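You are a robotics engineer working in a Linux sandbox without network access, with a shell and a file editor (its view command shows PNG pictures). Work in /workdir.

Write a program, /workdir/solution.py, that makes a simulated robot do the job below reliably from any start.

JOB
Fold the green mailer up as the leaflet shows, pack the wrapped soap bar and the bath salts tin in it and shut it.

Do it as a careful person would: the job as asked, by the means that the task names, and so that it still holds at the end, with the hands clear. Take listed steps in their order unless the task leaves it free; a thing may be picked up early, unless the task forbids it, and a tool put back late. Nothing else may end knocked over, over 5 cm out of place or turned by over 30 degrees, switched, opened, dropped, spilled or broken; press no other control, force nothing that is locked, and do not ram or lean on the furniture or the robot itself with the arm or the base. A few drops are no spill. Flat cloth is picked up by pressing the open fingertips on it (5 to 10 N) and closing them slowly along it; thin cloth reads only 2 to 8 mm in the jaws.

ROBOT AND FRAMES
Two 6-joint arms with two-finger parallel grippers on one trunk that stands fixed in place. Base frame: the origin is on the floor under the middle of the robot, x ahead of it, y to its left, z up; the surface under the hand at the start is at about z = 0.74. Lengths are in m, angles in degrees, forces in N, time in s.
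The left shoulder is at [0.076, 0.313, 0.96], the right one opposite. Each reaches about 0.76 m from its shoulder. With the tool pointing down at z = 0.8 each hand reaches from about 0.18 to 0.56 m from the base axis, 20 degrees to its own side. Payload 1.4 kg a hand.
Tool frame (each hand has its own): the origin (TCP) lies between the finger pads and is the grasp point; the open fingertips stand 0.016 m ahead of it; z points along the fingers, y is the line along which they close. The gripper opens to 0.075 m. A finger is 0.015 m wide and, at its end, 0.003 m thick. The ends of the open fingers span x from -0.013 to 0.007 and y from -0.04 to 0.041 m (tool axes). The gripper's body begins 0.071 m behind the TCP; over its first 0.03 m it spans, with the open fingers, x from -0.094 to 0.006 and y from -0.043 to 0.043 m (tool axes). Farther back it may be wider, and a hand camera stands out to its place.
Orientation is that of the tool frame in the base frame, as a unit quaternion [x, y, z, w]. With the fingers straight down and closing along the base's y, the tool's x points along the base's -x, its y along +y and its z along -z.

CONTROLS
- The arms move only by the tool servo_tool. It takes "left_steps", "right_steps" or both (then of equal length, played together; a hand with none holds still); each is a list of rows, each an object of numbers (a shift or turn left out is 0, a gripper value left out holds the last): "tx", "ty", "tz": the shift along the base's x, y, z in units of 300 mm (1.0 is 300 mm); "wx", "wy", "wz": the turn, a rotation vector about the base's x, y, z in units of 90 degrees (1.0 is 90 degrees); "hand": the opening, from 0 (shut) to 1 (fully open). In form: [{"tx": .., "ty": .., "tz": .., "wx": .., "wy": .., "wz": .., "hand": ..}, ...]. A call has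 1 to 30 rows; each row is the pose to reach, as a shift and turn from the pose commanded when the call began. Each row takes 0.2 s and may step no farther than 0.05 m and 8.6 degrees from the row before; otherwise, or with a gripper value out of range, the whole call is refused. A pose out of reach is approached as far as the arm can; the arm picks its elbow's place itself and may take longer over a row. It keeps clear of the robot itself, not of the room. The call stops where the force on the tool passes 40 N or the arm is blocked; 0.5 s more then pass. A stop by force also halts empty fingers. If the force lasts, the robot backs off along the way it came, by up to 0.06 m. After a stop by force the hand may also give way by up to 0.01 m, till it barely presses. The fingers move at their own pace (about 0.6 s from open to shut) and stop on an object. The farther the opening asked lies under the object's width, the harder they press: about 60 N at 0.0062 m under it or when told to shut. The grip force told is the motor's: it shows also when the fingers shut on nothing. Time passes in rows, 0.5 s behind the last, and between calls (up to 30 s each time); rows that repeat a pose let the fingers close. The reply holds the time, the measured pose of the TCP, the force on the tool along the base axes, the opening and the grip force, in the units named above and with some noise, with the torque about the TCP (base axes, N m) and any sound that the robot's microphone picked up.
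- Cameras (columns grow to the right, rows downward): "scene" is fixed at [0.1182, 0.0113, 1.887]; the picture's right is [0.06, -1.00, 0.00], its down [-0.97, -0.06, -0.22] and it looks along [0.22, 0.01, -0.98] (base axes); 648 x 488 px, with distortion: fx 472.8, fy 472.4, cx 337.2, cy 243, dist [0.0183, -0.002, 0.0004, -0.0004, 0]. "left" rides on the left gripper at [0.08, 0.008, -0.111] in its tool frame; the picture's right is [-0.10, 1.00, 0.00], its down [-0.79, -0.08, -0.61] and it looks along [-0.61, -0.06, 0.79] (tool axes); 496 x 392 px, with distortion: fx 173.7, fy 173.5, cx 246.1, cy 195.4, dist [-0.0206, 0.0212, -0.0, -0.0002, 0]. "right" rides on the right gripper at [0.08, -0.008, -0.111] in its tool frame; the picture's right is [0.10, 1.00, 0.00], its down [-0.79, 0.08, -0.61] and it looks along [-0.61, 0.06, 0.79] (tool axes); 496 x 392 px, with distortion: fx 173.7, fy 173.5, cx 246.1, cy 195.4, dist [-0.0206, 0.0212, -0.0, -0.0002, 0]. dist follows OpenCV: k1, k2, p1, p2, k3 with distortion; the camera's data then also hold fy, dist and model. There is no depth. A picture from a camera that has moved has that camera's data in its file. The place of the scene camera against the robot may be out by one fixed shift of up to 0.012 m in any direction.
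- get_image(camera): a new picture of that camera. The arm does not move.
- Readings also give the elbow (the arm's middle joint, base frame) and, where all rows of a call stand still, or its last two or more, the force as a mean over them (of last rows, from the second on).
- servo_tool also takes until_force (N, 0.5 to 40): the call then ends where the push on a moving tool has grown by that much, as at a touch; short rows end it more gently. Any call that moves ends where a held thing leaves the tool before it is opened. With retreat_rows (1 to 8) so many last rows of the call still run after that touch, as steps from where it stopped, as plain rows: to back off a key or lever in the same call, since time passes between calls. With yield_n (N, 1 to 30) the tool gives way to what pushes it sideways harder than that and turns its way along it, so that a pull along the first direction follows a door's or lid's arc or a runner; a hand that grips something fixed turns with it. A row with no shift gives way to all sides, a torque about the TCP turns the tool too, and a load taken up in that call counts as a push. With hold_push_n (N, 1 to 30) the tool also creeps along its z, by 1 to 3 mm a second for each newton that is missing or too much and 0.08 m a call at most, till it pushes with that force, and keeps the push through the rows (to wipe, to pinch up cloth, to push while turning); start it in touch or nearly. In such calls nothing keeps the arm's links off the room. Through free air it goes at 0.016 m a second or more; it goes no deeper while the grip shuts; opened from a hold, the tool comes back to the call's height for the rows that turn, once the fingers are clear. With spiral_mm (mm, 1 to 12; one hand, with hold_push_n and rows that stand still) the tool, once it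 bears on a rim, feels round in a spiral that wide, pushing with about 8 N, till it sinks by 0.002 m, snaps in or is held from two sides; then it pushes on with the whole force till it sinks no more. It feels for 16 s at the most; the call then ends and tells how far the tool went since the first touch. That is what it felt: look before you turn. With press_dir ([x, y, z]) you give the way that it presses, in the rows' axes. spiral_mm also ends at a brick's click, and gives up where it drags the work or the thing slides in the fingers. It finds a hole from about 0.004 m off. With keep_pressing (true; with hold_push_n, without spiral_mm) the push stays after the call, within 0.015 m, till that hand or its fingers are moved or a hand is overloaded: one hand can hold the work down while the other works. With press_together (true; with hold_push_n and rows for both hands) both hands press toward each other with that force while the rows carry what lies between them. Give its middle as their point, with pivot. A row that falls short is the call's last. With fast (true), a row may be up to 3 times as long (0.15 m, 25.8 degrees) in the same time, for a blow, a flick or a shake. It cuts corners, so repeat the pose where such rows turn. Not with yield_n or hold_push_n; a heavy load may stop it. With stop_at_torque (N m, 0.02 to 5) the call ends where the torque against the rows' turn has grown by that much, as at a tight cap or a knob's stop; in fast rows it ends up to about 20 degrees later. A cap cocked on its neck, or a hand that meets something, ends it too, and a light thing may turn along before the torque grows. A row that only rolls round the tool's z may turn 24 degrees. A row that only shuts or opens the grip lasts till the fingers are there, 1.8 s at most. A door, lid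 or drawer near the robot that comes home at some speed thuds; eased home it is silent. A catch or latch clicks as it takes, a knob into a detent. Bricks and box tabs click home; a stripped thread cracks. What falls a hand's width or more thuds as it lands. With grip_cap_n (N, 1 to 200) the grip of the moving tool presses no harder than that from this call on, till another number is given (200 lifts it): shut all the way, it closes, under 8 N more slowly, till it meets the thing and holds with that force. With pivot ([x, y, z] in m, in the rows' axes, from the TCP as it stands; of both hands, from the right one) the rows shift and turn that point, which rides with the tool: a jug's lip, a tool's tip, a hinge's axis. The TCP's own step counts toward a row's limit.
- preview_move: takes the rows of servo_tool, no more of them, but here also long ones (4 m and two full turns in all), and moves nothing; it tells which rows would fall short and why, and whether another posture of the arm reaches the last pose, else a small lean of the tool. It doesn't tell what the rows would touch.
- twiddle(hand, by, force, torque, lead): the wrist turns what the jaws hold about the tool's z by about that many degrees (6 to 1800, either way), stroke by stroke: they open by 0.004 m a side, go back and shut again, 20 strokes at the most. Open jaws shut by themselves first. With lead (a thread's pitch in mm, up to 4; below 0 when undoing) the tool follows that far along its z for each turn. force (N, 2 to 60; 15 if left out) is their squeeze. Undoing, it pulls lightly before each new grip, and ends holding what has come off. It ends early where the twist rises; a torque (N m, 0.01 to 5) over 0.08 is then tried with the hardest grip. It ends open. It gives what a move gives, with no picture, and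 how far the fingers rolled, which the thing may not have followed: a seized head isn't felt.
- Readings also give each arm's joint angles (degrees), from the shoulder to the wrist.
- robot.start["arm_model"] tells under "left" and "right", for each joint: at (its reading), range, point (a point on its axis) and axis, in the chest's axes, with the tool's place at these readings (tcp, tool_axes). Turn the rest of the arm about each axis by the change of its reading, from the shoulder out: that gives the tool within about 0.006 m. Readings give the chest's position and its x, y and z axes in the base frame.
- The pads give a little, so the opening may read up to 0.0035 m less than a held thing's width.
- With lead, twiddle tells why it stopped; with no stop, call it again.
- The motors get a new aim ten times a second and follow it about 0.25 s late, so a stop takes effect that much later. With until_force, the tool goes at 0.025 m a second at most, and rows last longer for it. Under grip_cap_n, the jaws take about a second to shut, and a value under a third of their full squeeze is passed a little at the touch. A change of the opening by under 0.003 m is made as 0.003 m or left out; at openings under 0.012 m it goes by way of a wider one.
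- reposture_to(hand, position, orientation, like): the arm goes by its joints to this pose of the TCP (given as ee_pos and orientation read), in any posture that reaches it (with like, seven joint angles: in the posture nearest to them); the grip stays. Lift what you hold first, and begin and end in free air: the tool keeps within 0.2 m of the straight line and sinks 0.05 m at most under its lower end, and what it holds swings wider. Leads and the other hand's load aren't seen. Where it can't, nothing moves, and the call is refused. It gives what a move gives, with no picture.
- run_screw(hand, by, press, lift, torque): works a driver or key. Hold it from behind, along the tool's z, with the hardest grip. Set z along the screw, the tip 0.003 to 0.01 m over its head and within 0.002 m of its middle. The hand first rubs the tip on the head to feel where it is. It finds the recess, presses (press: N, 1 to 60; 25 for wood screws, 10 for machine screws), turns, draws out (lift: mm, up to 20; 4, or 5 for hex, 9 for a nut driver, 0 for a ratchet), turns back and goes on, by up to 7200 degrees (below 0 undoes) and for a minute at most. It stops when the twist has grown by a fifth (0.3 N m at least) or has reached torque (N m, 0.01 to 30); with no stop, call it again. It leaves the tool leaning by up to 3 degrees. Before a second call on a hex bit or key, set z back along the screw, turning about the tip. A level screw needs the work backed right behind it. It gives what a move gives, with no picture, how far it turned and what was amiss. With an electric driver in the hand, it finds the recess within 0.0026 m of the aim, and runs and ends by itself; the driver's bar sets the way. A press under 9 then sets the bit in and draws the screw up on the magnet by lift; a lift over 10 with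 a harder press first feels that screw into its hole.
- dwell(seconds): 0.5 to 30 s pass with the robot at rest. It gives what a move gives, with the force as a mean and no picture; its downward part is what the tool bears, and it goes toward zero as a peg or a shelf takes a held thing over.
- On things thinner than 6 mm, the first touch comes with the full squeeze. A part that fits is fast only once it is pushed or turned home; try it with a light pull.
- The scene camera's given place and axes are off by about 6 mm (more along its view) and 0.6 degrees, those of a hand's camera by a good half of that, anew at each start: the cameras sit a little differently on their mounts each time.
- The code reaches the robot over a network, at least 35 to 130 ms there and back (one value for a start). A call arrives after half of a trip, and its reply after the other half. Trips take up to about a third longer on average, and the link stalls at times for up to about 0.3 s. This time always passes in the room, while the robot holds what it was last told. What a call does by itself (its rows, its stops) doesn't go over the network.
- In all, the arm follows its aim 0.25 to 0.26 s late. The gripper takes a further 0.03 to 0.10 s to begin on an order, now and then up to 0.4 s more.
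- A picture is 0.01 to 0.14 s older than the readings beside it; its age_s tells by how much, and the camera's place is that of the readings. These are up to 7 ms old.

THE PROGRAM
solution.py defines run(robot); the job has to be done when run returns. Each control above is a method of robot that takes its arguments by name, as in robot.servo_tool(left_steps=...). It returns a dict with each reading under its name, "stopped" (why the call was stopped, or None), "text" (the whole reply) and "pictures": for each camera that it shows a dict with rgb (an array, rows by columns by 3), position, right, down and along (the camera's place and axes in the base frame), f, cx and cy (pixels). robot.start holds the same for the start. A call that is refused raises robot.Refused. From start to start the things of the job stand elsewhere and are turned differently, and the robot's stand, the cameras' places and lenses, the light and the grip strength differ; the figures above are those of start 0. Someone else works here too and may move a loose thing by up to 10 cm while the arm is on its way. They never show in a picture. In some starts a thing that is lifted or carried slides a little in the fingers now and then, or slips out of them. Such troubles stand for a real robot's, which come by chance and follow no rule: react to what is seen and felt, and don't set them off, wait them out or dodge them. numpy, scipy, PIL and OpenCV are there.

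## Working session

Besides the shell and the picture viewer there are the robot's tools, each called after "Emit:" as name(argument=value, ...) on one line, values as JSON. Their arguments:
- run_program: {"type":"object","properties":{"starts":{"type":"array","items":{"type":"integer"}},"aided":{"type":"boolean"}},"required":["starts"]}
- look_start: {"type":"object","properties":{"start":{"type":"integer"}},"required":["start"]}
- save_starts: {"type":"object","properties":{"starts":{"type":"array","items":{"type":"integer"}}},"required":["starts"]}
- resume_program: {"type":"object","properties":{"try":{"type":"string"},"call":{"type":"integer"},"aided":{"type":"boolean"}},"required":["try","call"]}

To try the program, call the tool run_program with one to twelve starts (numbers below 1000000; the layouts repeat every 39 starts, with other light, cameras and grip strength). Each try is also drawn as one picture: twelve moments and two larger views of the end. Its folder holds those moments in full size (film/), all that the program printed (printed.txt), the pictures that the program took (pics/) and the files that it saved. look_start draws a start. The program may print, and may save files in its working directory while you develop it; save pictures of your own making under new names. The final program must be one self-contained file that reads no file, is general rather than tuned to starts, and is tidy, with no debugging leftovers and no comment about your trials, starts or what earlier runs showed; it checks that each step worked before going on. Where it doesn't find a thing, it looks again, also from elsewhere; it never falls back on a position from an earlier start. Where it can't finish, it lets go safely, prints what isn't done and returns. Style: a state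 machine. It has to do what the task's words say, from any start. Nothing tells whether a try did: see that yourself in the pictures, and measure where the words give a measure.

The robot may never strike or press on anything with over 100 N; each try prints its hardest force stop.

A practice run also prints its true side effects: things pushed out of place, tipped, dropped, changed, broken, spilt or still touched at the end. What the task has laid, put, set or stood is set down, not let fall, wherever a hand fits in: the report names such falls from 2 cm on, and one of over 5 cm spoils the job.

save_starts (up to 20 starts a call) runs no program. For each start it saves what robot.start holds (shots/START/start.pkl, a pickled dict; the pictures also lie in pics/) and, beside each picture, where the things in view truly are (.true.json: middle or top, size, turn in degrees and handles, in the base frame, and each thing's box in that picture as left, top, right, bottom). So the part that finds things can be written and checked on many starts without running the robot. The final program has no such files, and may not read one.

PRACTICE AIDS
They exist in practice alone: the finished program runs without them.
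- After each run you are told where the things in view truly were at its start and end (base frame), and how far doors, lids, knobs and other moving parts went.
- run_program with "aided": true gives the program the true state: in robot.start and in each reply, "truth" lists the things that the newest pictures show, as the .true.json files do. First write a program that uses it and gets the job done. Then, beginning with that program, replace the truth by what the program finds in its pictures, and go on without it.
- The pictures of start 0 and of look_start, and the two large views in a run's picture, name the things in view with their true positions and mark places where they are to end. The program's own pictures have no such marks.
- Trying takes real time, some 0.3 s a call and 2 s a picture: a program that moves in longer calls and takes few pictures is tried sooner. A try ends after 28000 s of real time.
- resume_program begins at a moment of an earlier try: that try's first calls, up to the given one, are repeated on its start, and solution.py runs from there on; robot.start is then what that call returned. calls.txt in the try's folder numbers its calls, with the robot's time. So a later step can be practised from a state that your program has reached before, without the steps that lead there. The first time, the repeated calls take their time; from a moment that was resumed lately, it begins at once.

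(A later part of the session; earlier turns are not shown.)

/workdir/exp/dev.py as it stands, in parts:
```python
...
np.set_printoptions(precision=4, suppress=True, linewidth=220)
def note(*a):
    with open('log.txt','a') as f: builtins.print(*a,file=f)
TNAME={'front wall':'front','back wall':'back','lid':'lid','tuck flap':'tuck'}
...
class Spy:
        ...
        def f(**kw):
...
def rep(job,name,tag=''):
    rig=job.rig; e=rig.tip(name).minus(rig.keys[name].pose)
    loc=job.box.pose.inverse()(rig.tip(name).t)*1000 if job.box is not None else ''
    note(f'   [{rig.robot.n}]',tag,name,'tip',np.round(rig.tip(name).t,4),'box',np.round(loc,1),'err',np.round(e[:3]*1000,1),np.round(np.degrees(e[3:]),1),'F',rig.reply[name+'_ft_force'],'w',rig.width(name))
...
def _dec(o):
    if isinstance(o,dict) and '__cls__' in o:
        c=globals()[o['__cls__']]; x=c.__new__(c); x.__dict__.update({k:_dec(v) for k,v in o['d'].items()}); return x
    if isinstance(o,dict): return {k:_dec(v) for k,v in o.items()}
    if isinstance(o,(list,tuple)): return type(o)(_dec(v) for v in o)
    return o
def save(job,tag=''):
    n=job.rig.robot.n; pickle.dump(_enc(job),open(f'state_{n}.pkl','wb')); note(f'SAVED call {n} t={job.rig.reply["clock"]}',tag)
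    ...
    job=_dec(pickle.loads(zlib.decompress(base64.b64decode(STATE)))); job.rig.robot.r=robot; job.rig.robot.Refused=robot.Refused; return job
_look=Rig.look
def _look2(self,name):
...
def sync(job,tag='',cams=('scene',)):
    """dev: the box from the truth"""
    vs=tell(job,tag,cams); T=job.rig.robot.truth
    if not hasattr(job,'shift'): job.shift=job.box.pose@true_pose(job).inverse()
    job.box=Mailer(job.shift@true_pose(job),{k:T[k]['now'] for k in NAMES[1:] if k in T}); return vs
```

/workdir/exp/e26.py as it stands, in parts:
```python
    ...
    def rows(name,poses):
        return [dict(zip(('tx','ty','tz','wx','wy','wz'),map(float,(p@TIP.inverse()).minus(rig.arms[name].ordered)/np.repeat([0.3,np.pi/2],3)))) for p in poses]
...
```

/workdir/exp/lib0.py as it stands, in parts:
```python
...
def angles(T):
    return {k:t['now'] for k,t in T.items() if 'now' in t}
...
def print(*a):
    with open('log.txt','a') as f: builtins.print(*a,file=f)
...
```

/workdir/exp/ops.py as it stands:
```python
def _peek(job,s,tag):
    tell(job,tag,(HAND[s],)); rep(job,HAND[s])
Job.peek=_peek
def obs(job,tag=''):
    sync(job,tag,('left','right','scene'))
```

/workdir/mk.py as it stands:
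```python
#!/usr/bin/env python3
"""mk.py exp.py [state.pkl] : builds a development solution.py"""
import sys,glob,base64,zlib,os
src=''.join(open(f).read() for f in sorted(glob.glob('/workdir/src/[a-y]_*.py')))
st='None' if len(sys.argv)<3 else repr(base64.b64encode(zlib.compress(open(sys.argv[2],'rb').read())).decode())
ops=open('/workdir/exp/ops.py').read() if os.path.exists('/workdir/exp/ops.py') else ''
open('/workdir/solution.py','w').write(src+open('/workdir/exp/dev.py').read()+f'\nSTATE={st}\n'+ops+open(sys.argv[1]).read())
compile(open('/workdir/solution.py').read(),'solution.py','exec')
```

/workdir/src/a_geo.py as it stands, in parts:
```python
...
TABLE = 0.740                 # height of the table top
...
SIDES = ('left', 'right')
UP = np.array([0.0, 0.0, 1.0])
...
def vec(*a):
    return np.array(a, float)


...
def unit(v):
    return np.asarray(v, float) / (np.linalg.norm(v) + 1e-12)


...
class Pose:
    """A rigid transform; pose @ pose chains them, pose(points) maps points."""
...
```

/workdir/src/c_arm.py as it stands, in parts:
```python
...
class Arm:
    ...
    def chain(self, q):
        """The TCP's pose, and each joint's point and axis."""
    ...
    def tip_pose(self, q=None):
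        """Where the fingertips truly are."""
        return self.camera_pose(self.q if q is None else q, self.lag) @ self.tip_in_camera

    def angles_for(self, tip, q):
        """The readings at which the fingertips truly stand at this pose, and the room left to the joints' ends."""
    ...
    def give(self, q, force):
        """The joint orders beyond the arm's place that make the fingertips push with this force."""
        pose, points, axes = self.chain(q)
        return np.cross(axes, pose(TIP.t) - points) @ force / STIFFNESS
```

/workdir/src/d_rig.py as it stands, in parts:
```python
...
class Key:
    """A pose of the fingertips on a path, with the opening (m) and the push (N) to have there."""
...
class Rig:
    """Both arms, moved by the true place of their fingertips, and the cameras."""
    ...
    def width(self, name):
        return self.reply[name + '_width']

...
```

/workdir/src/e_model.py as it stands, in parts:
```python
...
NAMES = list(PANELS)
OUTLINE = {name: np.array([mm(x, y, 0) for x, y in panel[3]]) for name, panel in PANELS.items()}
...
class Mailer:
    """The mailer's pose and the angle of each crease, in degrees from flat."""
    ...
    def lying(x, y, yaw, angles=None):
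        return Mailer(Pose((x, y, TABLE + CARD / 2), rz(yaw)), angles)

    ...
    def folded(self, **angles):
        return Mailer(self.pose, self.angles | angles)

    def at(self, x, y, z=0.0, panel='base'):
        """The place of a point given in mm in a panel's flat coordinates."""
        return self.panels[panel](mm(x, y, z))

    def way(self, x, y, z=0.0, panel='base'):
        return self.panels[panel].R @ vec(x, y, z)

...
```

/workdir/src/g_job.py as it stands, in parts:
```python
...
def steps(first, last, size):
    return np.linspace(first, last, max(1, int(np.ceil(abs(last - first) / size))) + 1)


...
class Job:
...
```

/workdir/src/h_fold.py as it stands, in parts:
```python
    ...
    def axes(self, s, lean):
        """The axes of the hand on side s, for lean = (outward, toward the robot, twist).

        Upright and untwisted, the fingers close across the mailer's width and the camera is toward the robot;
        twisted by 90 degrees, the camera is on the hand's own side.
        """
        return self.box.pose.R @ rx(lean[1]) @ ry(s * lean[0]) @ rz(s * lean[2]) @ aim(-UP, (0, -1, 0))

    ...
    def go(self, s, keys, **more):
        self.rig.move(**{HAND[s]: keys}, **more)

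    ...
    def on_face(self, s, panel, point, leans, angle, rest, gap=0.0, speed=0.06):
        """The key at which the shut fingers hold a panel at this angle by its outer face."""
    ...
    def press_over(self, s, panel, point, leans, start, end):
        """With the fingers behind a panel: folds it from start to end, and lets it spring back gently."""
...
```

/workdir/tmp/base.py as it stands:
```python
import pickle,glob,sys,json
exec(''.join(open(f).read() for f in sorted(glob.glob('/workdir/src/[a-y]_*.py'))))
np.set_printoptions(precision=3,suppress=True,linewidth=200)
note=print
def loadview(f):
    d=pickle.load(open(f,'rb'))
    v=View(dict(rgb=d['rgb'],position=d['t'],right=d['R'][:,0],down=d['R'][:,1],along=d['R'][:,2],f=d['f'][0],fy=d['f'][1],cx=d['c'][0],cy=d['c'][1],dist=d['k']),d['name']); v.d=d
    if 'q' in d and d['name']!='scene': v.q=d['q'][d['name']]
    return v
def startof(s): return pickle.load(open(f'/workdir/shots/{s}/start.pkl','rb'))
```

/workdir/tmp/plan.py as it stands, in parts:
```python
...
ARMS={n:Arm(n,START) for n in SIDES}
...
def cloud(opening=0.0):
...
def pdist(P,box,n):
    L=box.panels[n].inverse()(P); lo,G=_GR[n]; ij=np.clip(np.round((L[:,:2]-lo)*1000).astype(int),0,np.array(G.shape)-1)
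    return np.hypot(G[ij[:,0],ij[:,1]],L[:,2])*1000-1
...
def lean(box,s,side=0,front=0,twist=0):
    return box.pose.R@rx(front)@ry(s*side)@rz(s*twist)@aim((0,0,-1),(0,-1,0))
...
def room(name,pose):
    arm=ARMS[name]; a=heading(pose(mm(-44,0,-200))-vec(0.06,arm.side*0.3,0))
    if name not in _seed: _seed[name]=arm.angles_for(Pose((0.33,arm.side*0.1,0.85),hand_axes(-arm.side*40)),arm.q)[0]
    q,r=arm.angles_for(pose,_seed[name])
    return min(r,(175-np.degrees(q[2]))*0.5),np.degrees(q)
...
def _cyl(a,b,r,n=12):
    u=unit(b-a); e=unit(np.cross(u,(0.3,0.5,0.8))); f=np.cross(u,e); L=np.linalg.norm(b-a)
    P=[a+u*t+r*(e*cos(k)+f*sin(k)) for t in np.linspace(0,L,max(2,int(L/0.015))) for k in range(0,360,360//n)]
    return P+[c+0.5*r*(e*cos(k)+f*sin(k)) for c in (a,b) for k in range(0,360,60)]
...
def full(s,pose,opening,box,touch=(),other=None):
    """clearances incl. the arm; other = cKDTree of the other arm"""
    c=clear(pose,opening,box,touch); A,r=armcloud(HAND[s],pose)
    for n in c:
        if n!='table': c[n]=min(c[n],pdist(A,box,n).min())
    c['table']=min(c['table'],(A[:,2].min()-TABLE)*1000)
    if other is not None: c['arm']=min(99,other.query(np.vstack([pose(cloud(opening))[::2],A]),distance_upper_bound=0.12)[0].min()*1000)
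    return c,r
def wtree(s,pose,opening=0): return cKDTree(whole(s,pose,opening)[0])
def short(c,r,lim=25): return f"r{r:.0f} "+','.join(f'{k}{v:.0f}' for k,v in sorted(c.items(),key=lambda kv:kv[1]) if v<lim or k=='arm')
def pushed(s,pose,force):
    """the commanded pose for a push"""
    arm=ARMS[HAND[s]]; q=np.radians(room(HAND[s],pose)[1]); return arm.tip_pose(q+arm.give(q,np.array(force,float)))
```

View /workdir/tmp/m.png

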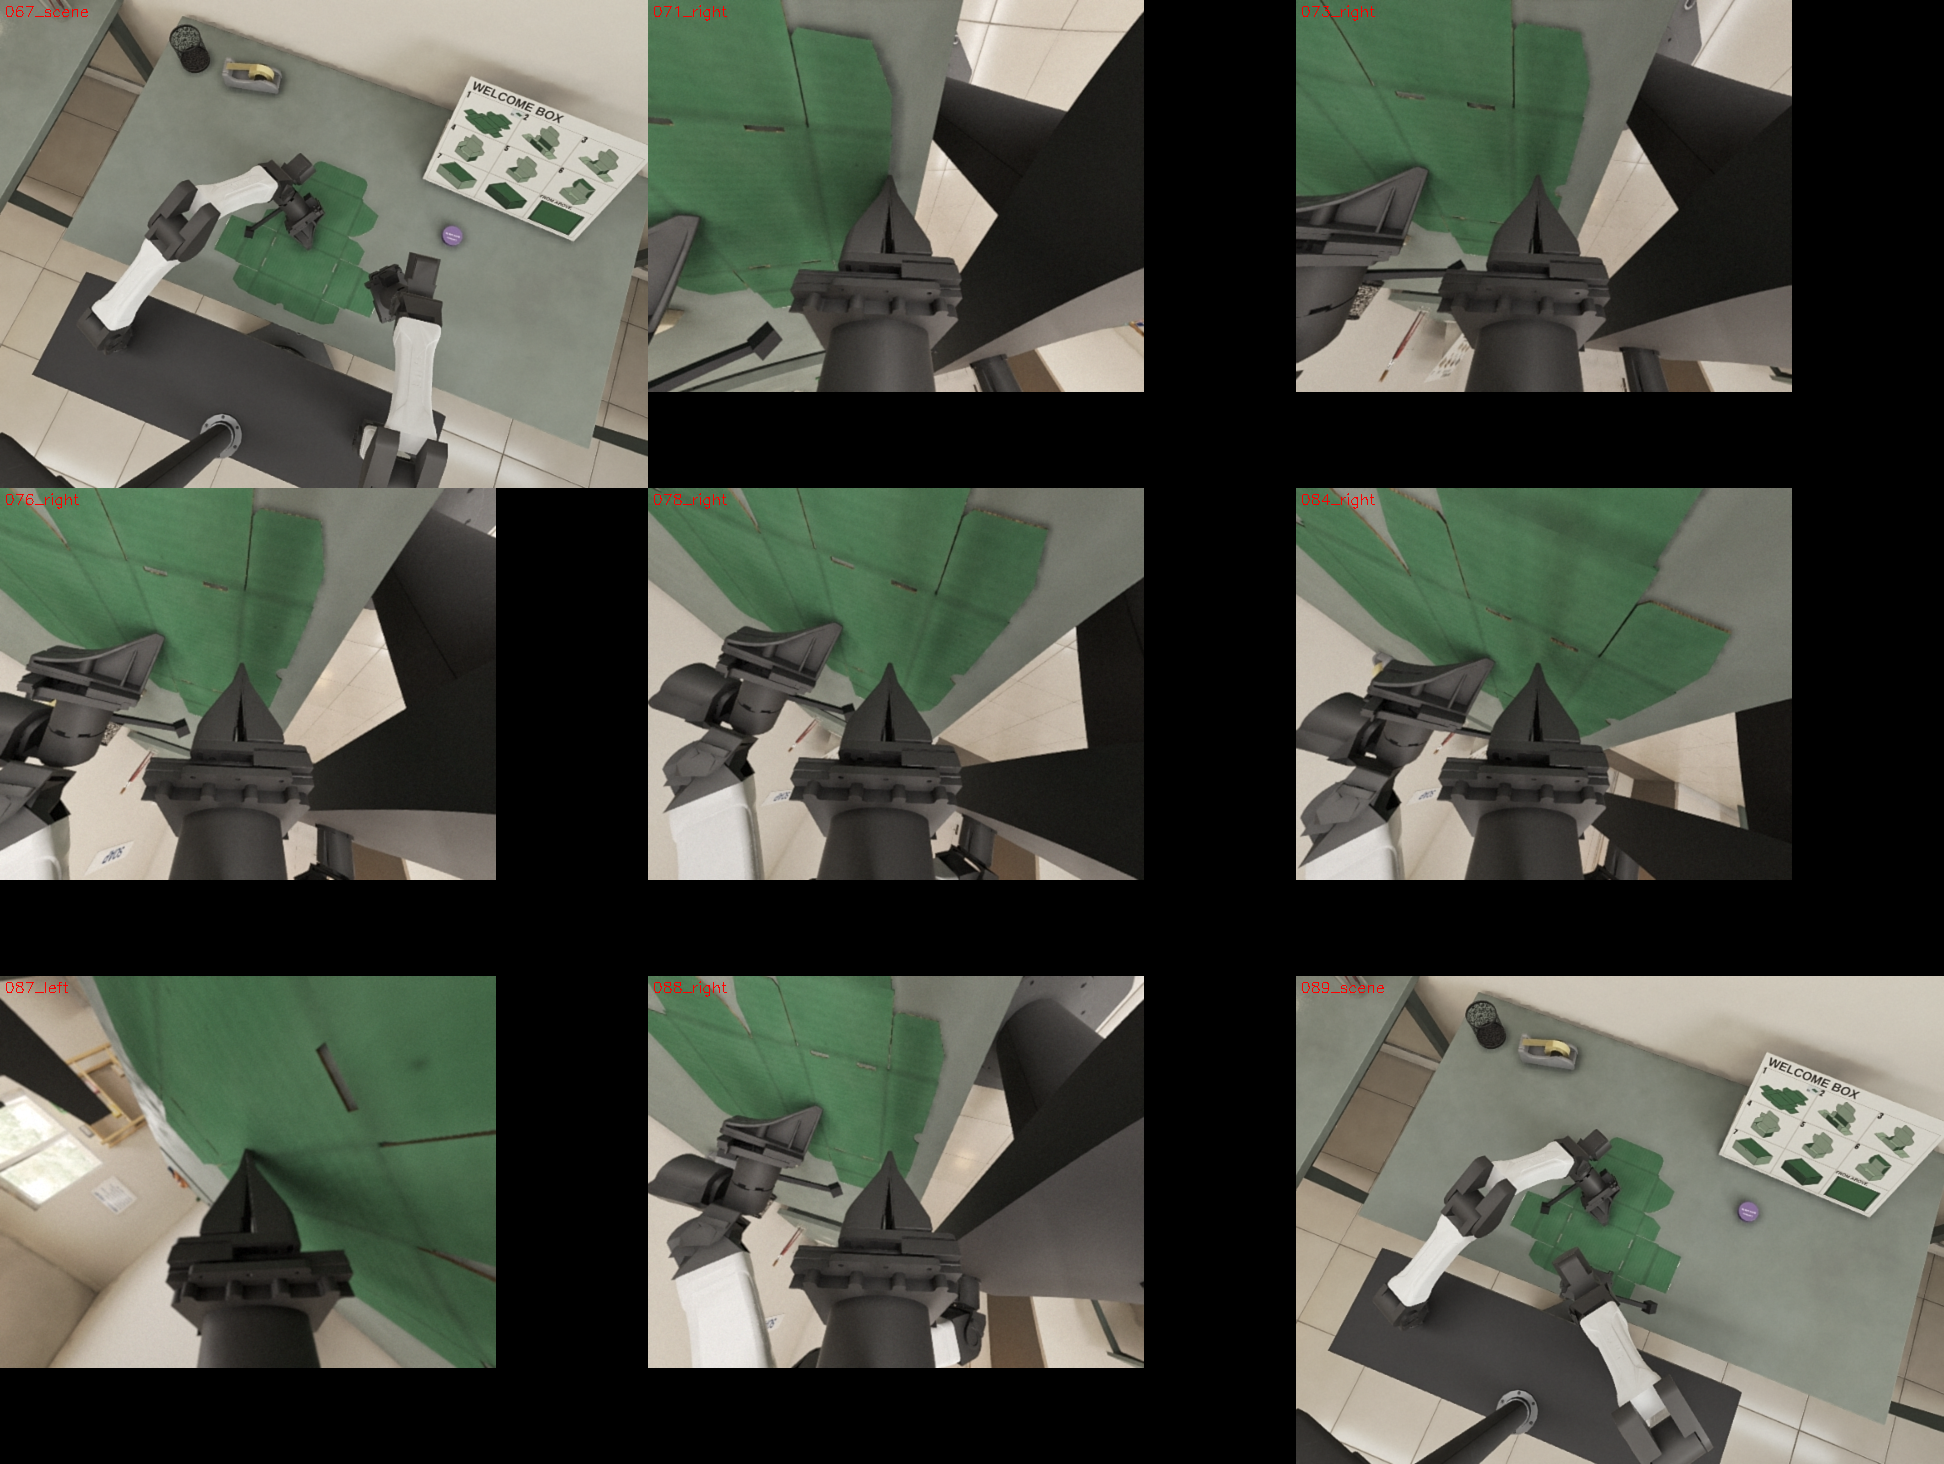

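```bash
cd /workdir && cat > tmp/p1.py <<'EOF'
exec(open('/workdir/tmp/plan.py').read())
b=Mailer.lying(0.369,0,-90)
pin=Pose(b.at(14,44,1),lean(b,-1,46,-22,50)); T=wtree(-1,pushed(-1,pin,-19*UP))
for sd in (-6,2,10,20):
  for a,fr in ((0,-10),(10,-16),(20,-26),(30,-36),(35,-42)):
    bent=b.folded(front=a); p=Pose(bent.at(45,-117.6,0,'front')+b.way(0,-0.002,0),lean(b,1,sd,fr,90))
    c,r=full(1,pushed(1,p,5*b.way(0,1,0)),0,b,(),T); print(sd,a,fr,short(c,r),room('right',p)[0].round())
EOF
python3 tmp/p1.py
```

```text
-6 0 -10 r39 table18,arm47 39.0
-6 10 -16 r37 arm30 33.0
-6 20 -26 r25 arm13 21.0
-6 30 -36 r11 arm5 7.0
-6 35 -42 r2 arm5 -2.0
2 0 -10 r35 table21,arm56 34.0
2 10 -16 r38 arm41 37.0
2 20 -26 r34 arm21 29.0
2 30 -36 r19 arm6 15.0
2 35 -42 r10 arm4 6.0
10 0 -10 r31 table21,arm75 30.0
10 10 -16 r34 arm59 33.0
10 20 -26 r39 arm40 37.0
10 30 -36 r27 arm25 22.0
10 35 -42 r18 arm19 13.0
20 0 -10 r26 table22,arm97 26.0
20 10 -16 r29 arm83 29.0
20 20 -26 r34 arm67 34.0
20 30 -36 r37 arm53 32.0
20 35 -42 r28 arm49 23.0
```

```bash
cd /workdir && cat > exp/e31.py <<'EOF'
def main(job):
    rig=job.rig; sync(job); s=1; X=45
    V=[({0:(8,-10,90),10:(10,-16,90),20:(14,-26,90),32:(20,-36,90)},4.5,1.0,32),
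       ({0:(8,-10,90),10:(10,-14,90),20:(12,-22,90),32:(16,-30,90)},5,0.0,32),
       ({0:(8,-12,90),10:(10,-20,90),20:(12,-25,90),32:(12,-25,90)},6,0.0,32),
       ({0:(8,-10,90),8:(8,-10,90),10:(8,20,90),32:(8,25,90)},4,0.0,32)]
    for leans,N,al,end in V:
        b=job.box.folded(front=0)
        def ln(a): return [np.interp(a,list(leans),c) for c in np.transpose(list(leans.values()))]
        def key(a,gap,push=0,down=0,lift=0.0,speed=0.03,**k):
            bent=b.folded(front=a)
            return Key(bent.at(s*X,-117.6,0,'front')+b.way(0,-1,0)*gap/1000+(lift+0.001)*UP,job.axes(s,ln(a)),0.0,push*b.folded(front=a*al).way(0,1,0,'front')*(1 if al==0 else 1)*vec(1,1,1)-down*UP,speed=speed,**k)
        job.go(s,[key(0,7,lift=0.03,speed=None),key(0,7,lift=0.012,speed=0.08),key(0,7),key(0,7,0,1),key(0,2,N,1),key(0,2,N,0,wait=1)]); rep(job,'right','in')
        job.go(s,[key(a,2,N,speed=0.02) for a in range(2,end+1,3)]); job.peek(s,'up')
        job.go(s,[key(end,2,speed=0.05),key(end,15,speed=0.06)]); sync(job,'rest',('right',))
        if job.box.angles['front']>3: save(job); break
EOF
./mk.py exp/e31.py runs/041_start8/state_53.pkl
```

```text
(no output)
```

Emit:
resume_program(try="041_start8", call=53, aided=true)

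```text
start 8: the program ran to its end; ended at 91 s after 11 calls; force stops 0; side effects: pillow box is still touched; picture: runs/044_start8/film.png
truly, at the start (base frame, m): green mailer middle [0.437, -0.01, 0.741], turned -93.0 degrees; wrapped soap bar middle [0.572, 0.149, 0.749], turned -123.0 degrees; green mailer inside top [0.441, -0.011, 0.742], turned -93.0 degrees; bath salts tin middle [0.582, -0.338, 0.749], turned 94.0 degrees; green mailer left inner wall middle [0.447, 0.178, 0.741], turned to 0.0 degrees (shut 90.0, open 0.0); green mailer left wall top middle [0.445, 0.145, 0.741], turned to 0.0 degrees (shut 90.0, open 0.0); green mailer right inner wall middle [0.428, -0.198, 0.741], turned to 0.0 degrees (shut 90.0, open 0.0); green mailer left front ear middle [0.358, 0.107, 0.741], turned to -0.0 degrees (shut 90.0, open 0.0); green mailer left outer wall middle [0.443, 0.111, 0.741], turned to -0.0 degrees (shut 90.0, open 0.0); green mailer right wall top middle [0.43, -0.165, 0.741], turned to 0.0 degrees (shut 90.0, open 0.0)
truly, at the end (base frame, m): green mailer middle [0.37, 0.002, 0.741], turned -92.0 degrees; green mailer inside top [0.374, 0.002, 0.742], turned -92.0 degrees; bath salts tin middle [0.582, -0.338, 0.749], turned 94.0 degrees; green mailer back wall middle [0.457, -0.001, 0.741], turned to 0.0 degrees (shut 90.0, open 0.0); green mailer front wall middle [0.283, 0.006, 0.745], turned to 8.4 degrees (shut 90.0, open 0.0); green mailer right front ear middle [0.28, -0.107, 0.745], turned to 0.0 degrees (shut 90.0, open 0.0); green mailer left back ear middle [0.459, 0.112, 0.741], turned to 0.0 degrees (shut 90.0, open 0.0); green mailer right back ear middle [0.451, -0.114, 0.741], turned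 to 0.0 degrees (shut 90.0, open 0.0); green mailer lid middle [0.542, -0.004, 0.741], turned to -0.0 degrees (shut 90.0, open 0.0); green mailer left outer wall middle [0.374, 0.124, 0.741], turned to 0.0 degrees (shut 90.0, open 0.0); green mailer right outer wall middle [0.365, -0.12, 0.741], turned to 0.0 degrees (shut 90.0, open 0.0); green mailer right wall top middle [0.364, -0.153, 0.741], turned to 0.0 degrees (shut 90.0, open 0.0); green mailer left lid wing middle [0.548, 0.101, 0.741], turned to 0.3 degrees (shut 90.0, open 0.0); green mailer left wall top middle [0.376, 0.158, 0.741], turned to 0.0 degrees (shut 90.0, open 0.0); green mailer right lid wing middle [0.539, -0.11, 0.741], turned to 0.0 degrees (shut 90.0, open 0.0); green mailer left front ear middle [0.289, 0.119, 0.745], turned to 0.0 degrees (shut 90.0, open 0.0)
truly, parts that move: green mailer left inner wall turns from 90 (shut) to 0 (open) degrees: 0 at the start, 0 to 0 on the way, 0 at the end; green mailer left wall top turns from 90 (shut) to 0 (open) degrees: 0 at the start, 0 to 0 on the way, 0 at the end; green mailer right inner wall turns from 90 (shut) to 0 (open) degrees: 0 at the start, 0 to 0 on the way, 0 at the end; green mailer left front ear turns from 90 (shut) to 0 (open) degrees: -0 at the start, -0 to -0 on the way, 0 at the end; green mailer left outer wall turns from 90 (shut) to 0 (open) degrees: -0 at the start, -0 to -0 on the way, 0 at the end; green mailer right wall top turns from 90 (shut) to 0 (open) degrees: 0 at the start, 0 to 0 on the way, 0 at the end; green mailer right front ear turns from 90 (shut) to 0 (open) degrees: 0 at the start, 0 to 0 on the way, 0 at the end; green mailer right outer wall turns from 90 (shut) to 0 (open) degrees: -0 at the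 start, -0 to -0 on the way, 0 at the end
```

```bash
cd /workdir && ./lg
```

```text
== /workdir/runs/044_start8
[54]  M [0.369, 0.002, 0.741] yaw -92.0 tilt 0 
   [55] in right tip [ 0.2423 -0.0437  0.7431] box [  45.2 -120.5    2.1] err [-0.9 -0.2  1.1] [-0.3 -0.3 -0.1] F [-9.4, -2.9, 3.0] w 0.0
[57] up M [0.369, 0.002, 0.741] yaw -92.0 tilt 0 
   [57]  right tip [ 0.2782 -0.0412  0.7641] box [ 40.7 -84.9  23.1] err [ 25.6   2.8 -10.5] [ 1.2 -6.5  1.1] F [-5.4, -0.4, 2.5] w 0.0
[59] rest M [0.369, 0.002, 0.741] yaw -92.0 tilt 0 
   [60] in right tip [ 0.2428 -0.0452  0.743 ] box [  46.4 -120.1    2. ] err [-0.6 -1.4  1. ] [-0.4 -0.3 -0. ] F [-9.3, -2.5, 1.9] w 0.0
[62] up M [0.37, 0.002, 0.741] yaw -92.0 tilt 0 front=8
   [62]  right tip [ 0.253  -0.0465  0.7737] box [  47.2 -109.8   32.7] err [ 0.3 -2.2 -1. ] [-0.4 -0.3  0.1] F [-6.7, -2.5, -0.1] w 0.0
[64] rest M [0.37, 0.002, 0.741] yaw -92.0 tilt 0 front=8
SAVED call 64 t=91.4 
SAVED call 64 t=91.4 end
```

```bash
cd /workdir; ls runs/044_start8/pics | tail -8; ./last 2 1.5 '*right' 4; cat runs/044_start8/calls.txt | tail -12 | cut -c1-200
```

```text
071_right.json
071_right.png
073_right.json
073_right.png
077_right.json
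077_right.png
080_right.json
080_right.png
53 70.9 s get_image
54 71.0 s get_image
55 75.2 s servo_tool
56 80.2 s servo_tool
57 80.3 s get_image
58 81.9 s servo_tool
59 81.9 s get_image
60 85.5 s servo_tool
61 90.0 s servo_tool
62 90.0 s get_image
63 91.4 s servo_tool
64 91.4 s get_image
```

View /workdir/tmp/m.png

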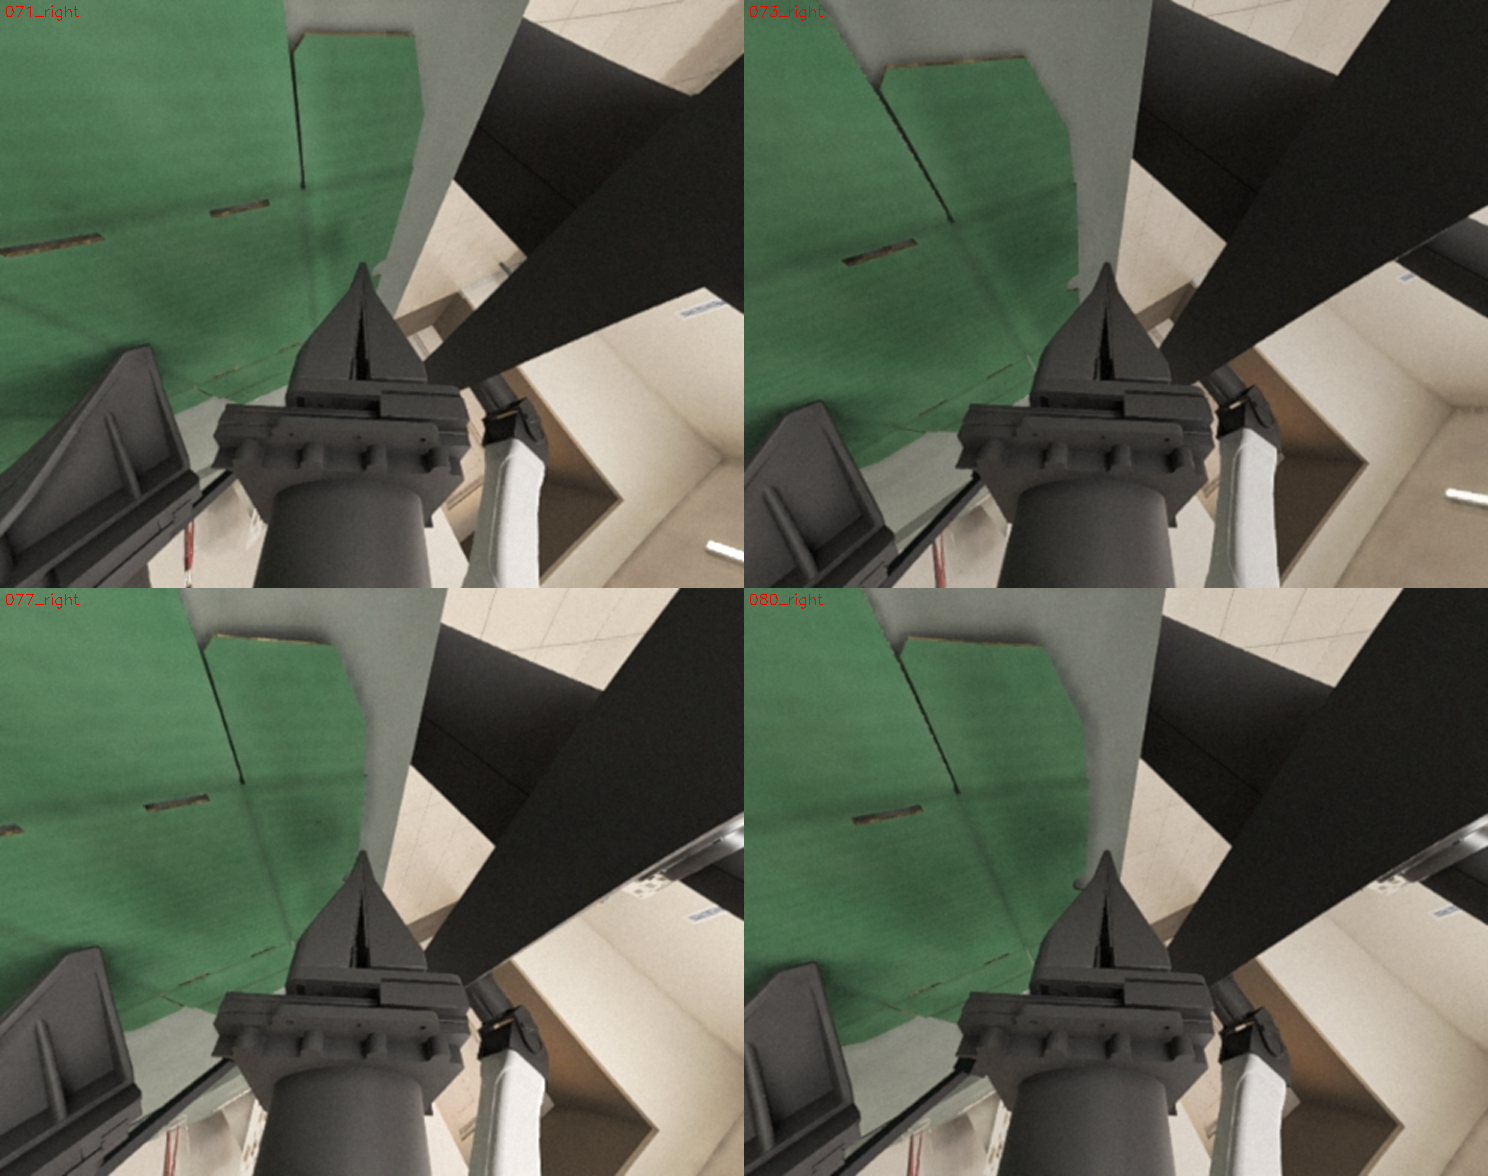

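```bash
cd /workdir && cat > exp/e32.py <<'EOF'
def main(job):
    rig=job.rig; sync(job,'',('right',)); s=1; X=45; N=3.0
    rest=job.box.angles['front']; b=job.box
    leans={10:(14,12,90),40:(18,16,90),90:(24,20,90),130:(28,25,90)}
    def ln(a): return [np.interp(a,list(leans),c) for c in np.transpose(list(leans.values()))]
    def key(a,gap,push=0,down=0,lift=0.0,speed=0.04,**k):
        bent=b.folded(front=a); p=bent.at(s*X,-117.6,0,'front')+b.way(0,-1,0)*gap/1000+(lift-0.008)*UP
        return Key(p,job.axes(s,ln(a)),0.0,push*b.way(0,1,0)-down*UP,speed=speed,**k)
    job.go(s,[key(rest,10,lift=0.02,speed=0.08),key(rest,10),key(rest,10,0,1),key(rest,2,N,1),key(rest,2,N,0)]); rep(job,'right','in')
    job.go(s,[key(a,2,N) for a in steps(rest,40,5)]); job.peek(s,'40')
    job.go(s,[key(a,2,np.interp(a,[40,60],[N,2])) for a in steps(44,60,5)]); job.peek(s,'60'); save(job)
    job.go(s,[job.on_face(s,'front',(s*X,-106),leans,a,rest) for a in (70,80,90)]); job.peek(s,'90')
    job.press_over(s,'front',(s*X,-106),leans,90,160)
    obs(job,'front'); save(job)
EOF
./mk.py exp/e32.py runs/044_start8/state_64.pkl
```

```text
(no output)
```

Emit:
resume_program(try="044_start8", call=64, aided=true)

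```text
start 8: the program ran to its end; ended at 92 s after 1 calls; force stops 0; side effects: pillow box is still touched; picture: runs/045_start8/film.png
truly, at the start (base frame, m): green mailer middle [0.437, -0.01, 0.741], turned -93.0 degrees; wrapped soap bar middle [0.572, 0.149, 0.749], turned -123.0 degrees; green mailer inside top [0.441, -0.011, 0.742], turned -93.0 degrees; bath salts tin middle [0.582, -0.338, 0.749], turned 94.0 degrees; green mailer left inner wall middle [0.447, 0.178, 0.741], turned to 0.0 degrees (shut 90.0, open 0.0); green mailer left wall top middle [0.445, 0.145, 0.741], turned to 0.0 degrees (shut 90.0, open 0.0); green mailer right inner wall middle [0.428, -0.198, 0.741], turned to 0.0 degrees (shut 90.0, open 0.0); green mailer left front ear middle [0.358, 0.107, 0.741], turned to -0.0 degrees (shut 90.0, open 0.0); green mailer left outer wall middle [0.443, 0.111, 0.741], turned to -0.0 degrees (shut 90.0, open 0.0); green mailer right wall top middle [0.43, -0.165, 0.741], turned to 0.0 degrees (shut 90.0, open 0.0)
truly, at the end (base frame, m): green mailer middle [0.37, 0.002, 0.741], turned -92.0 degrees; green mailer inside top [0.374, 0.002, 0.742], turned -92.0 degrees; bath salts tin middle [0.582, -0.338, 0.749], turned 94.0 degrees; green mailer back wall middle [0.457, -0.001, 0.741], turned to 0.0 degrees (shut 90.0, open 0.0); green mailer front wall middle [0.283, 0.006, 0.745], turned to 8.4 degrees (shut 90.0, open 0.0); green mailer right front ear middle [0.28, -0.107, 0.745], turned to 0.0 degrees (shut 90.0, open 0.0); green mailer left back ear middle [0.459, 0.112, 0.741], turned to 0.0 degrees (shut 90.0, open 0.0); green mailer right back ear middle [0.451, -0.114, 0.741], turned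 to 0.0 degrees (shut 90.0, open 0.0); green mailer lid middle [0.542, -0.004, 0.741], turned to -0.0 degrees (shut 90.0, open 0.0); green mailer left outer wall middle [0.374, 0.124, 0.741], turned to 0.0 degrees (shut 90.0, open 0.0); green mailer right outer wall middle [0.365, -0.12, 0.741], turned to 0.0 degrees (shut 90.0, open 0.0); green mailer right wall top middle [0.364, -0.153, 0.741], turned to 0.0 degrees (shut 90.0, open 0.0); green mailer left lid wing middle [0.548, 0.101, 0.741], turned to 0.3 degrees (shut 90.0, open 0.0); green mailer left wall top middle [0.376, 0.158, 0.741], turned to 0.0 degrees (shut 90.0, open 0.0); green mailer right lid wing middle [0.539, -0.11, 0.741], turned to 0.0 degrees (shut 90.0, open 0.0); green mailer left front ear middle [0.289, 0.119, 0.745], turned to 0.0 degrees (shut 90.0, open 0.0)
truly, parts that move: green mailer left inner wall turns from 90 (shut) to 0 (open) degrees: 0 at the start, 0 to 0 on the way, 0 at the end; green mailer left wall top turns from 90 (shut) to 0 (open) degrees: 0 at the start, 0 to 0 on the way, 0 at the end; green mailer right inner wall turns from 90 (shut) to 0 (open) degrees: 0 at the start, 0 to 0 on the way, 0 at the end; green mailer left front ear turns from 90 (shut) to 0 (open) degrees: -0 at the start, -0 to -0 on the way, 0 at the end; green mailer left outer wall turns from 90 (shut) to 0 (open) degrees: -0 at the start, -0 to -0 on the way, 0 at the end; green mailer right wall top turns from 90 (shut) to 0 (open) degrees: 0 at the start, 0 to 0 on the way, 0 at the end; green mailer right front ear turns from 90 (shut) to 0 (open) degrees: 0 at the start, 0 to 0 on the way, 0 at the end; green mailer right outer wall turns from 90 (shut) to 0 (open) degrees: -0 at the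 start, -0 to -0 on the way, 0 at the end
```

```bash
cd /workdir && ./lg; ./last 4 0.9 '*' 8
```

```text
== /workdir/runs/045_start8
[65]  M [0.37, 0.002, 0.741] yaw -92.0 tilt 0 front=8
Traceback (most recent call last):
  File "solution.py", line 853, in run
    try: main(job)
         ~~~~^^^^^
  File "solution.py", line 883, in main
    job.go(s,[key(rest,10,lift=0.02,speed=0.08),key(rest,10),key(rest,10,0,1),key(rest,2,N,1),key(rest,2,N,0)]); rep(job,'right','in')
    ~~~~~~^^^^^^^^^^^^^^^^^^^^^^^^^^^^^^^^^^^^^^^^^^^^^^^^^^^^^^^^^^^^^^^^^^^^^^^^^^^^^^^^^^^^^^^^^^^^^^^^^^^^^
  File "solution.py", line 726, in go
    self.rig.move(**{HAND[s]: keys}, **more)
    ~~~~~~~~~~~~~^^^^^^^^^^^^^^^^^^^^^^^^^^^
  File "solution.py", line 358, in move
    orders = {name: self.orders(name, r + r[-1:] * settle) for name, r in rows.items()}
                    ~~~~~~~~~~~^^^^^^^^^^^^^^^^^^^^^^^^^^^
  File "solution.py", line 346, in orders
    raise Trouble(f'the {name} hand cannot reach {np.round(pose.t, 3)}')
<run_path>.Trouble: the right hand cannot reach [ 0.237 -0.043  0.762]

SAVED call 65 t=91.4 end
```

View /workdir/tmp/m.png

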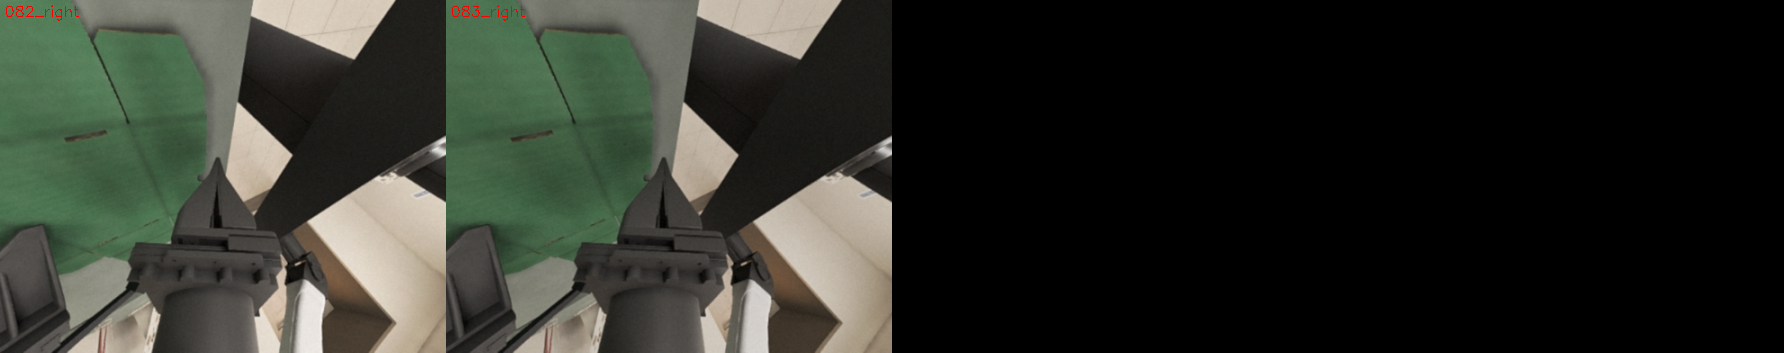

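```bash
cd /workdir && cat > tmp/dry.py <<'EOF'
"""dry.py exp.py state.pkl : runs main(job) without the robot; prints reach room and clearances per move"""
exec(open('/workdir/tmp/plan.py').read())
src=open('/workdir/exp/dev.py').read()
exec(src[:src.index('_look=Rig.look')].replace("def note(*a):\n    with open('log.txt','a') as f: builtins.print(*a,file=f)","note=print"))
DRY=True
job=_dec(pickle.load(open(sys.argv[2],'rb')))
for n in SIDES: ARMS[n]=job.rig.arms[n]
def nothing(*a,**k): return None
sync=obs=tell=rep=save=nothing; Job.peek=nothing
def arm_points(name,q,opening):
    arm=job.rig.arms[name]; _,P,A=arm.chain(q+arm.errors[:6])
    fore=unit(P[2]-P[3]); n=np.cross(A[3],fore); n*=np.sign(n[2]); el=P[2]+0.06*n-0.06*fore
    C=np.array(_cyl(P[4],P[4]-0.06*A[4],0.031)+_cyl(P[3]-0.036*A[3],P[3]+0.036*A[3],0.031)+_cyl(P[3],P[4],0.028)+_cyl(P[3],el,0.032)+_cyl(el,P[2],0.045)+_cyl(P[2]-0.05*A[2],P[2]+0.05*A[2],0.035)+_cyl(P[2],P[1],0.035))
    return arm.tip_pose(q)(cloud(opening)),C
cmd={n:(job.rig.arms[n].q+job.rig.arms[n].give(job.rig.arms[n].q,job.rig.keys[n].push),job.rig.width(n)) for n in SIDES}
T=[0.0]
def move(self,speed=0.15,settle=1,squeeze=None,**paths):
    paths={n:p if isinstance(p,list) else [p] for n,p in paths.items()}; rows=self.rows(paths,speed)
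    N=len(next(iter(rows.values()))); T[0]+=0.2*(N+settle)+0.6; worst={n:{} for n in paths}; rm={n:(99,0) for n in paths}; gap=(99,0)
    for i in range(N):
        for n in paths:
            arm=self.arms[n]; pose,g,push=rows[n][i]; arm.q,r=arm.angles_for(pose,arm.q); rm[n]=min(rm[n],(r,i))
            cmd[n]=(arm.q+arm.give(arm.q,push),cmd[n][1] if g is None else g); self.reply[n+'_width']=cmd[n][1]
            if job.box is not None:
                H,C=arm_points(n,arm.q,cmd[n][1]); P=np.vstack([H[cloud(cmd[n][1])[:,2]<-TIPZ],C])
                for k in NAMES[1:]:
                    if job.box.panels[k](OUTLINE[k])[:,2].max()>TABLE+0.004: worst[n][k]=min(worst[n].get(k,(99,0)),(pdist(P,job.box,k).min(),i))
                worst[n]['table']=min(worst[n].get('table',(99,0)),((P[:,2].min()-TABLE)*1000,i))
        if i%2==0 or i==N-1:
            A,B=(np.vstack(arm_points(n,*cmd[n]))[::2] for n in SIDES)
            gap=min(gap,(cKDTree(A).query(B,distance_upper_bound=0.1)[0].min()*1000,i))
    for n,p in paths.items():
        self.keys[n]=p[-1]; f=sys._getframe(1)
        while f.f_code.co_name in('go','<lambda>'): f=f.f_back
        print(f'{f.f_code.co_name}:{f.f_lineno} {n[0]} rows {N} room {rm[n][0]:.0f}@{rm[n][1]}'+(' !!!' if rm[n][0]<3 else ''),f'arm {gap[0]:.0f}@{gap[1]}'+(' !!!' if gap[0]<30 else '') if gap[0]<60 else '',' '.join(f'{k}{v[0]:.0f}@{v[1]}' for k,v in sorted(worst[n].items(),key=lambda kv:kv[1]) if v[0]<8))
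TIPZ=0.022
Rig.move=move; Rig.trim=nothing; Rig.look=nothing
exec(open('/workdir/exp/ops.py').read().replace('Job.peek=_peek','').replace('def obs(','def _obs('))
exec(compile(open(sys.argv[1]).read(),sys.argv[1],'exec'))
main(job); print('time',round(T[0]))
EOF
sed -i 's/leans={10:(14,12,90),40:(18,16,90)/leans={10:(14,4,90),40:(18,12,90)/' exp/e32.py; python3 tmp/dry.py exp/e32.py runs/044_start8/state_64.pkl
```

```text
main:9 r rows 11 room 10@5  
main:10 r rows 8 room 17@3  
main:11 r rows 5 room 21@0  
main:12 r rows 4 room 34@0  
press_over:779 r rows 10 room 34@5  
press_over:783 r rows 14 room 33@11  
time 15
```

```bash
cd /workdir && ./mk.py exp/e32.py runs/044_start8/state_64.pkl
```

```text
(no output)
```

Emit:
resume_program(try="044_start8", call=64, aided=true)

```text
start 8: the program ran to its end; ended at 108 s after 15 calls; force stops 0; side effects: pillow box is still touched; picture: runs/046_start8/film.png
truly, at the start (base frame, m): green mailer middle [0.437, -0.01, 0.741], turned -93.0 degrees; wrapped soap bar middle [0.572, 0.149, 0.749], turned -123.0 degrees; green mailer inside top [0.441, -0.011, 0.742], turned -93.0 degrees; bath salts tin middle [0.582, -0.338, 0.749], turned 94.0 degrees; green mailer left inner wall middle [0.447, 0.178, 0.741], turned to 0.0 degrees (shut 90.0, open 0.0); green mailer left wall top middle [0.445, 0.145, 0.741], turned to 0.0 degrees (shut 90.0, open 0.0); green mailer right inner wall middle [0.428, -0.198, 0.741], turned to 0.0 degrees (shut 90.0, open 0.0); green mailer left front ear middle [0.358, 0.107, 0.741], turned to -0.0 degrees (shut 90.0, open 0.0); green mailer left outer wall middle [0.443, 0.111, 0.741], turned to -0.0 degrees (shut 90.0, open 0.0); green mailer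 right wall top middle [0.43, -0.165, 0.741], turned to 0.0 degrees (shut 90.0, open 0.0)
truly, at the end (base frame, m): green mailer middle [0.37, 0.002, 0.741], turned -92.0 degrees; green mailer inside top [0.374, 0.002, 0.742], turned -92.0 degrees; bath salts tin middle [0.582, -0.338, 0.749], turned 94.0 degrees; green mailer back wall middle [0.457, -0.001, 0.741], turned to 0.0 degrees (shut 90.0, open 0.0); green mailer right front ear middle [0.293, -0.103, 0.769], turned to -35.4 degrees (shut 90.0, open 0.0); green mailer front wall middle [0.311, 0.005, 0.772], turned to 85.2 degrees (shut 90.0, open 0.0); green mailer left back ear middle [0.46, 0.112, 0.741], turned to 0.0 degrees (shut 90.0, open 0.0); green mailer right back ear middle [0.451, -0.114, 0.741], turned to 0.0 degrees (shut 90.0, open 0.0); green mailer lid middle [0.543, -0.004, 0.741], turned to -0.0 degrees (shut 90.0, open 0.0); green mailer left outer wall middle [0.375, 0.124, 0.741], turned to -0.0 degrees (shut 90.0, open 0.0); green mailer right outer wall middle [0.365, -0.12, 0.741], turned to 0.0 degrees (shut 90.0, open 0.0); green mailer left lid wing middle [0.548, 0.101, 0.741], turned to 0.3 degrees (shut 90.0, open 0.0); green mailer left wall top middle [0.376, 0.157, 0.741], turned to 0.0 degrees (shut 90.0, open 0.0); green mailer right lid wing middle [0.54, -0.11, 0.741], turned to 0.0 degrees (shut 90.0, open 0.0); green mailer left front ear middle [0.301, 0.114, 0.769], turned to -35.4 degrees (shut 90.0, open 0.0); green mailer right wall top middle [0.364, -0.153, 0.741], turned to 0.0 degrees (shut 90.0, open 0.0)
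truly, parts that move: green mailer left inner wall turns from 90 (shut) to 0 (open) degrees: 0 at the start, 0 to 0 on the way, 0 at the end; green mailer left wall top turns from 90 (shut) to 0 (open) degrees: 0 at the start, 0 to 0 on the way, 0 at the end; green mailer right inner wall turns from 90 (shut) to 0 (open) degrees: 0 at the start, 0 to 0 on the way, 0 at the end; green mailer left front ear turns from 90 (shut) to 0 (open) degrees: -0 at the start, -73.2 to -0 on the way, -35.4 at the end; green mailer left outer wall turns from 90 (shut) to 0 (open) degrees: -0 at the start, -0 to -0 on the way, -0 at the end; green mailer right wall top turns from 90 (shut) to 0 (open) degrees: 0 at the start, 0 to 0 on the way, 0 at the end; green mailer back wall turns from 90 (shut) to 0 (open) degrees: 0 at the start, 0 to 0 on the way, 0 at the end; green mailer front wall turns from 90 (shut) to 0 (open) degrees: 8.4 at the start, 8.4 to 163.3 on the way, 85.2 at the end
```

```bash
cd /workdir && ./lg; ./last 4 0.75 '*' 7
```

```text
== /workdir/runs/046_start8
[65]  M [0.37, 0.002, 0.741] yaw -92.0 tilt 0 front=8
   [66] in right tip [ 0.2424 -0.0462  0.7442] box [  47.5 -121.4    3.2] err [-2.6 -2.3  2.2] [-0.6  0.3  0. ] F [-7.3, -3.0, 5.2] w 0.0
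[68] 40 M [0.37, 0.002, 0.741] yaw -92.0 tilt 0 front=31
   [68]  right tip [ 0.2502 -0.0474  0.7678] box [  48.2 -113.5   26.8] err [-8.5 -2.7 -4.8] [-0.6  2.2 -0.1] F [-1.9, 4.1, -1.9] w 0.0
[70] 60 M [0.37, 0.002, 0.741] yaw -92.0 tilt 0 front=48
   [70]  right tip [ 0.2625 -0.0486  0.7825] box [  48.7 -101.3   41.5] err [-12.7  -3.   -3.8] [-0.9  2.7  0.4] F [-4.1, 4.0, 0.9] w 0.0
SAVED call 70 t=98.7 
[72] 90 M [0.37, 0.002, 0.741] yaw -92.0 tilt 0 front=90
   [72]  right tip [ 0.302  -0.0475  0.7953] box [ 45.5 -61.9  54.3] err [-2.4 -0.3  4.3] [ 0.7  0.7 -0.3] F [-0.8, 0.1, 1.7] w 0.0
[75] pressed front 160 M [0.37, 0.002, 0.741] yaw -92.0 tilt 0 front=163 earFR=-73 earFL=-73
   [75]  right tip [ 0.3496 -0.0493  0.7592] box [ 44.8 -14.2  18.2] err [-5.8  0.6  2.7] [-0.3  0.5  0.2] F [-8.9, -3.3, 13.5] w 0.0
[79] front M [0.37, 0.002, 0.741] yaw -92.0 tilt 0 front=85 earFR=-35 earFL=-35
SAVED call 79 t=107.8 
SAVED call 79 t=107.8 end
```

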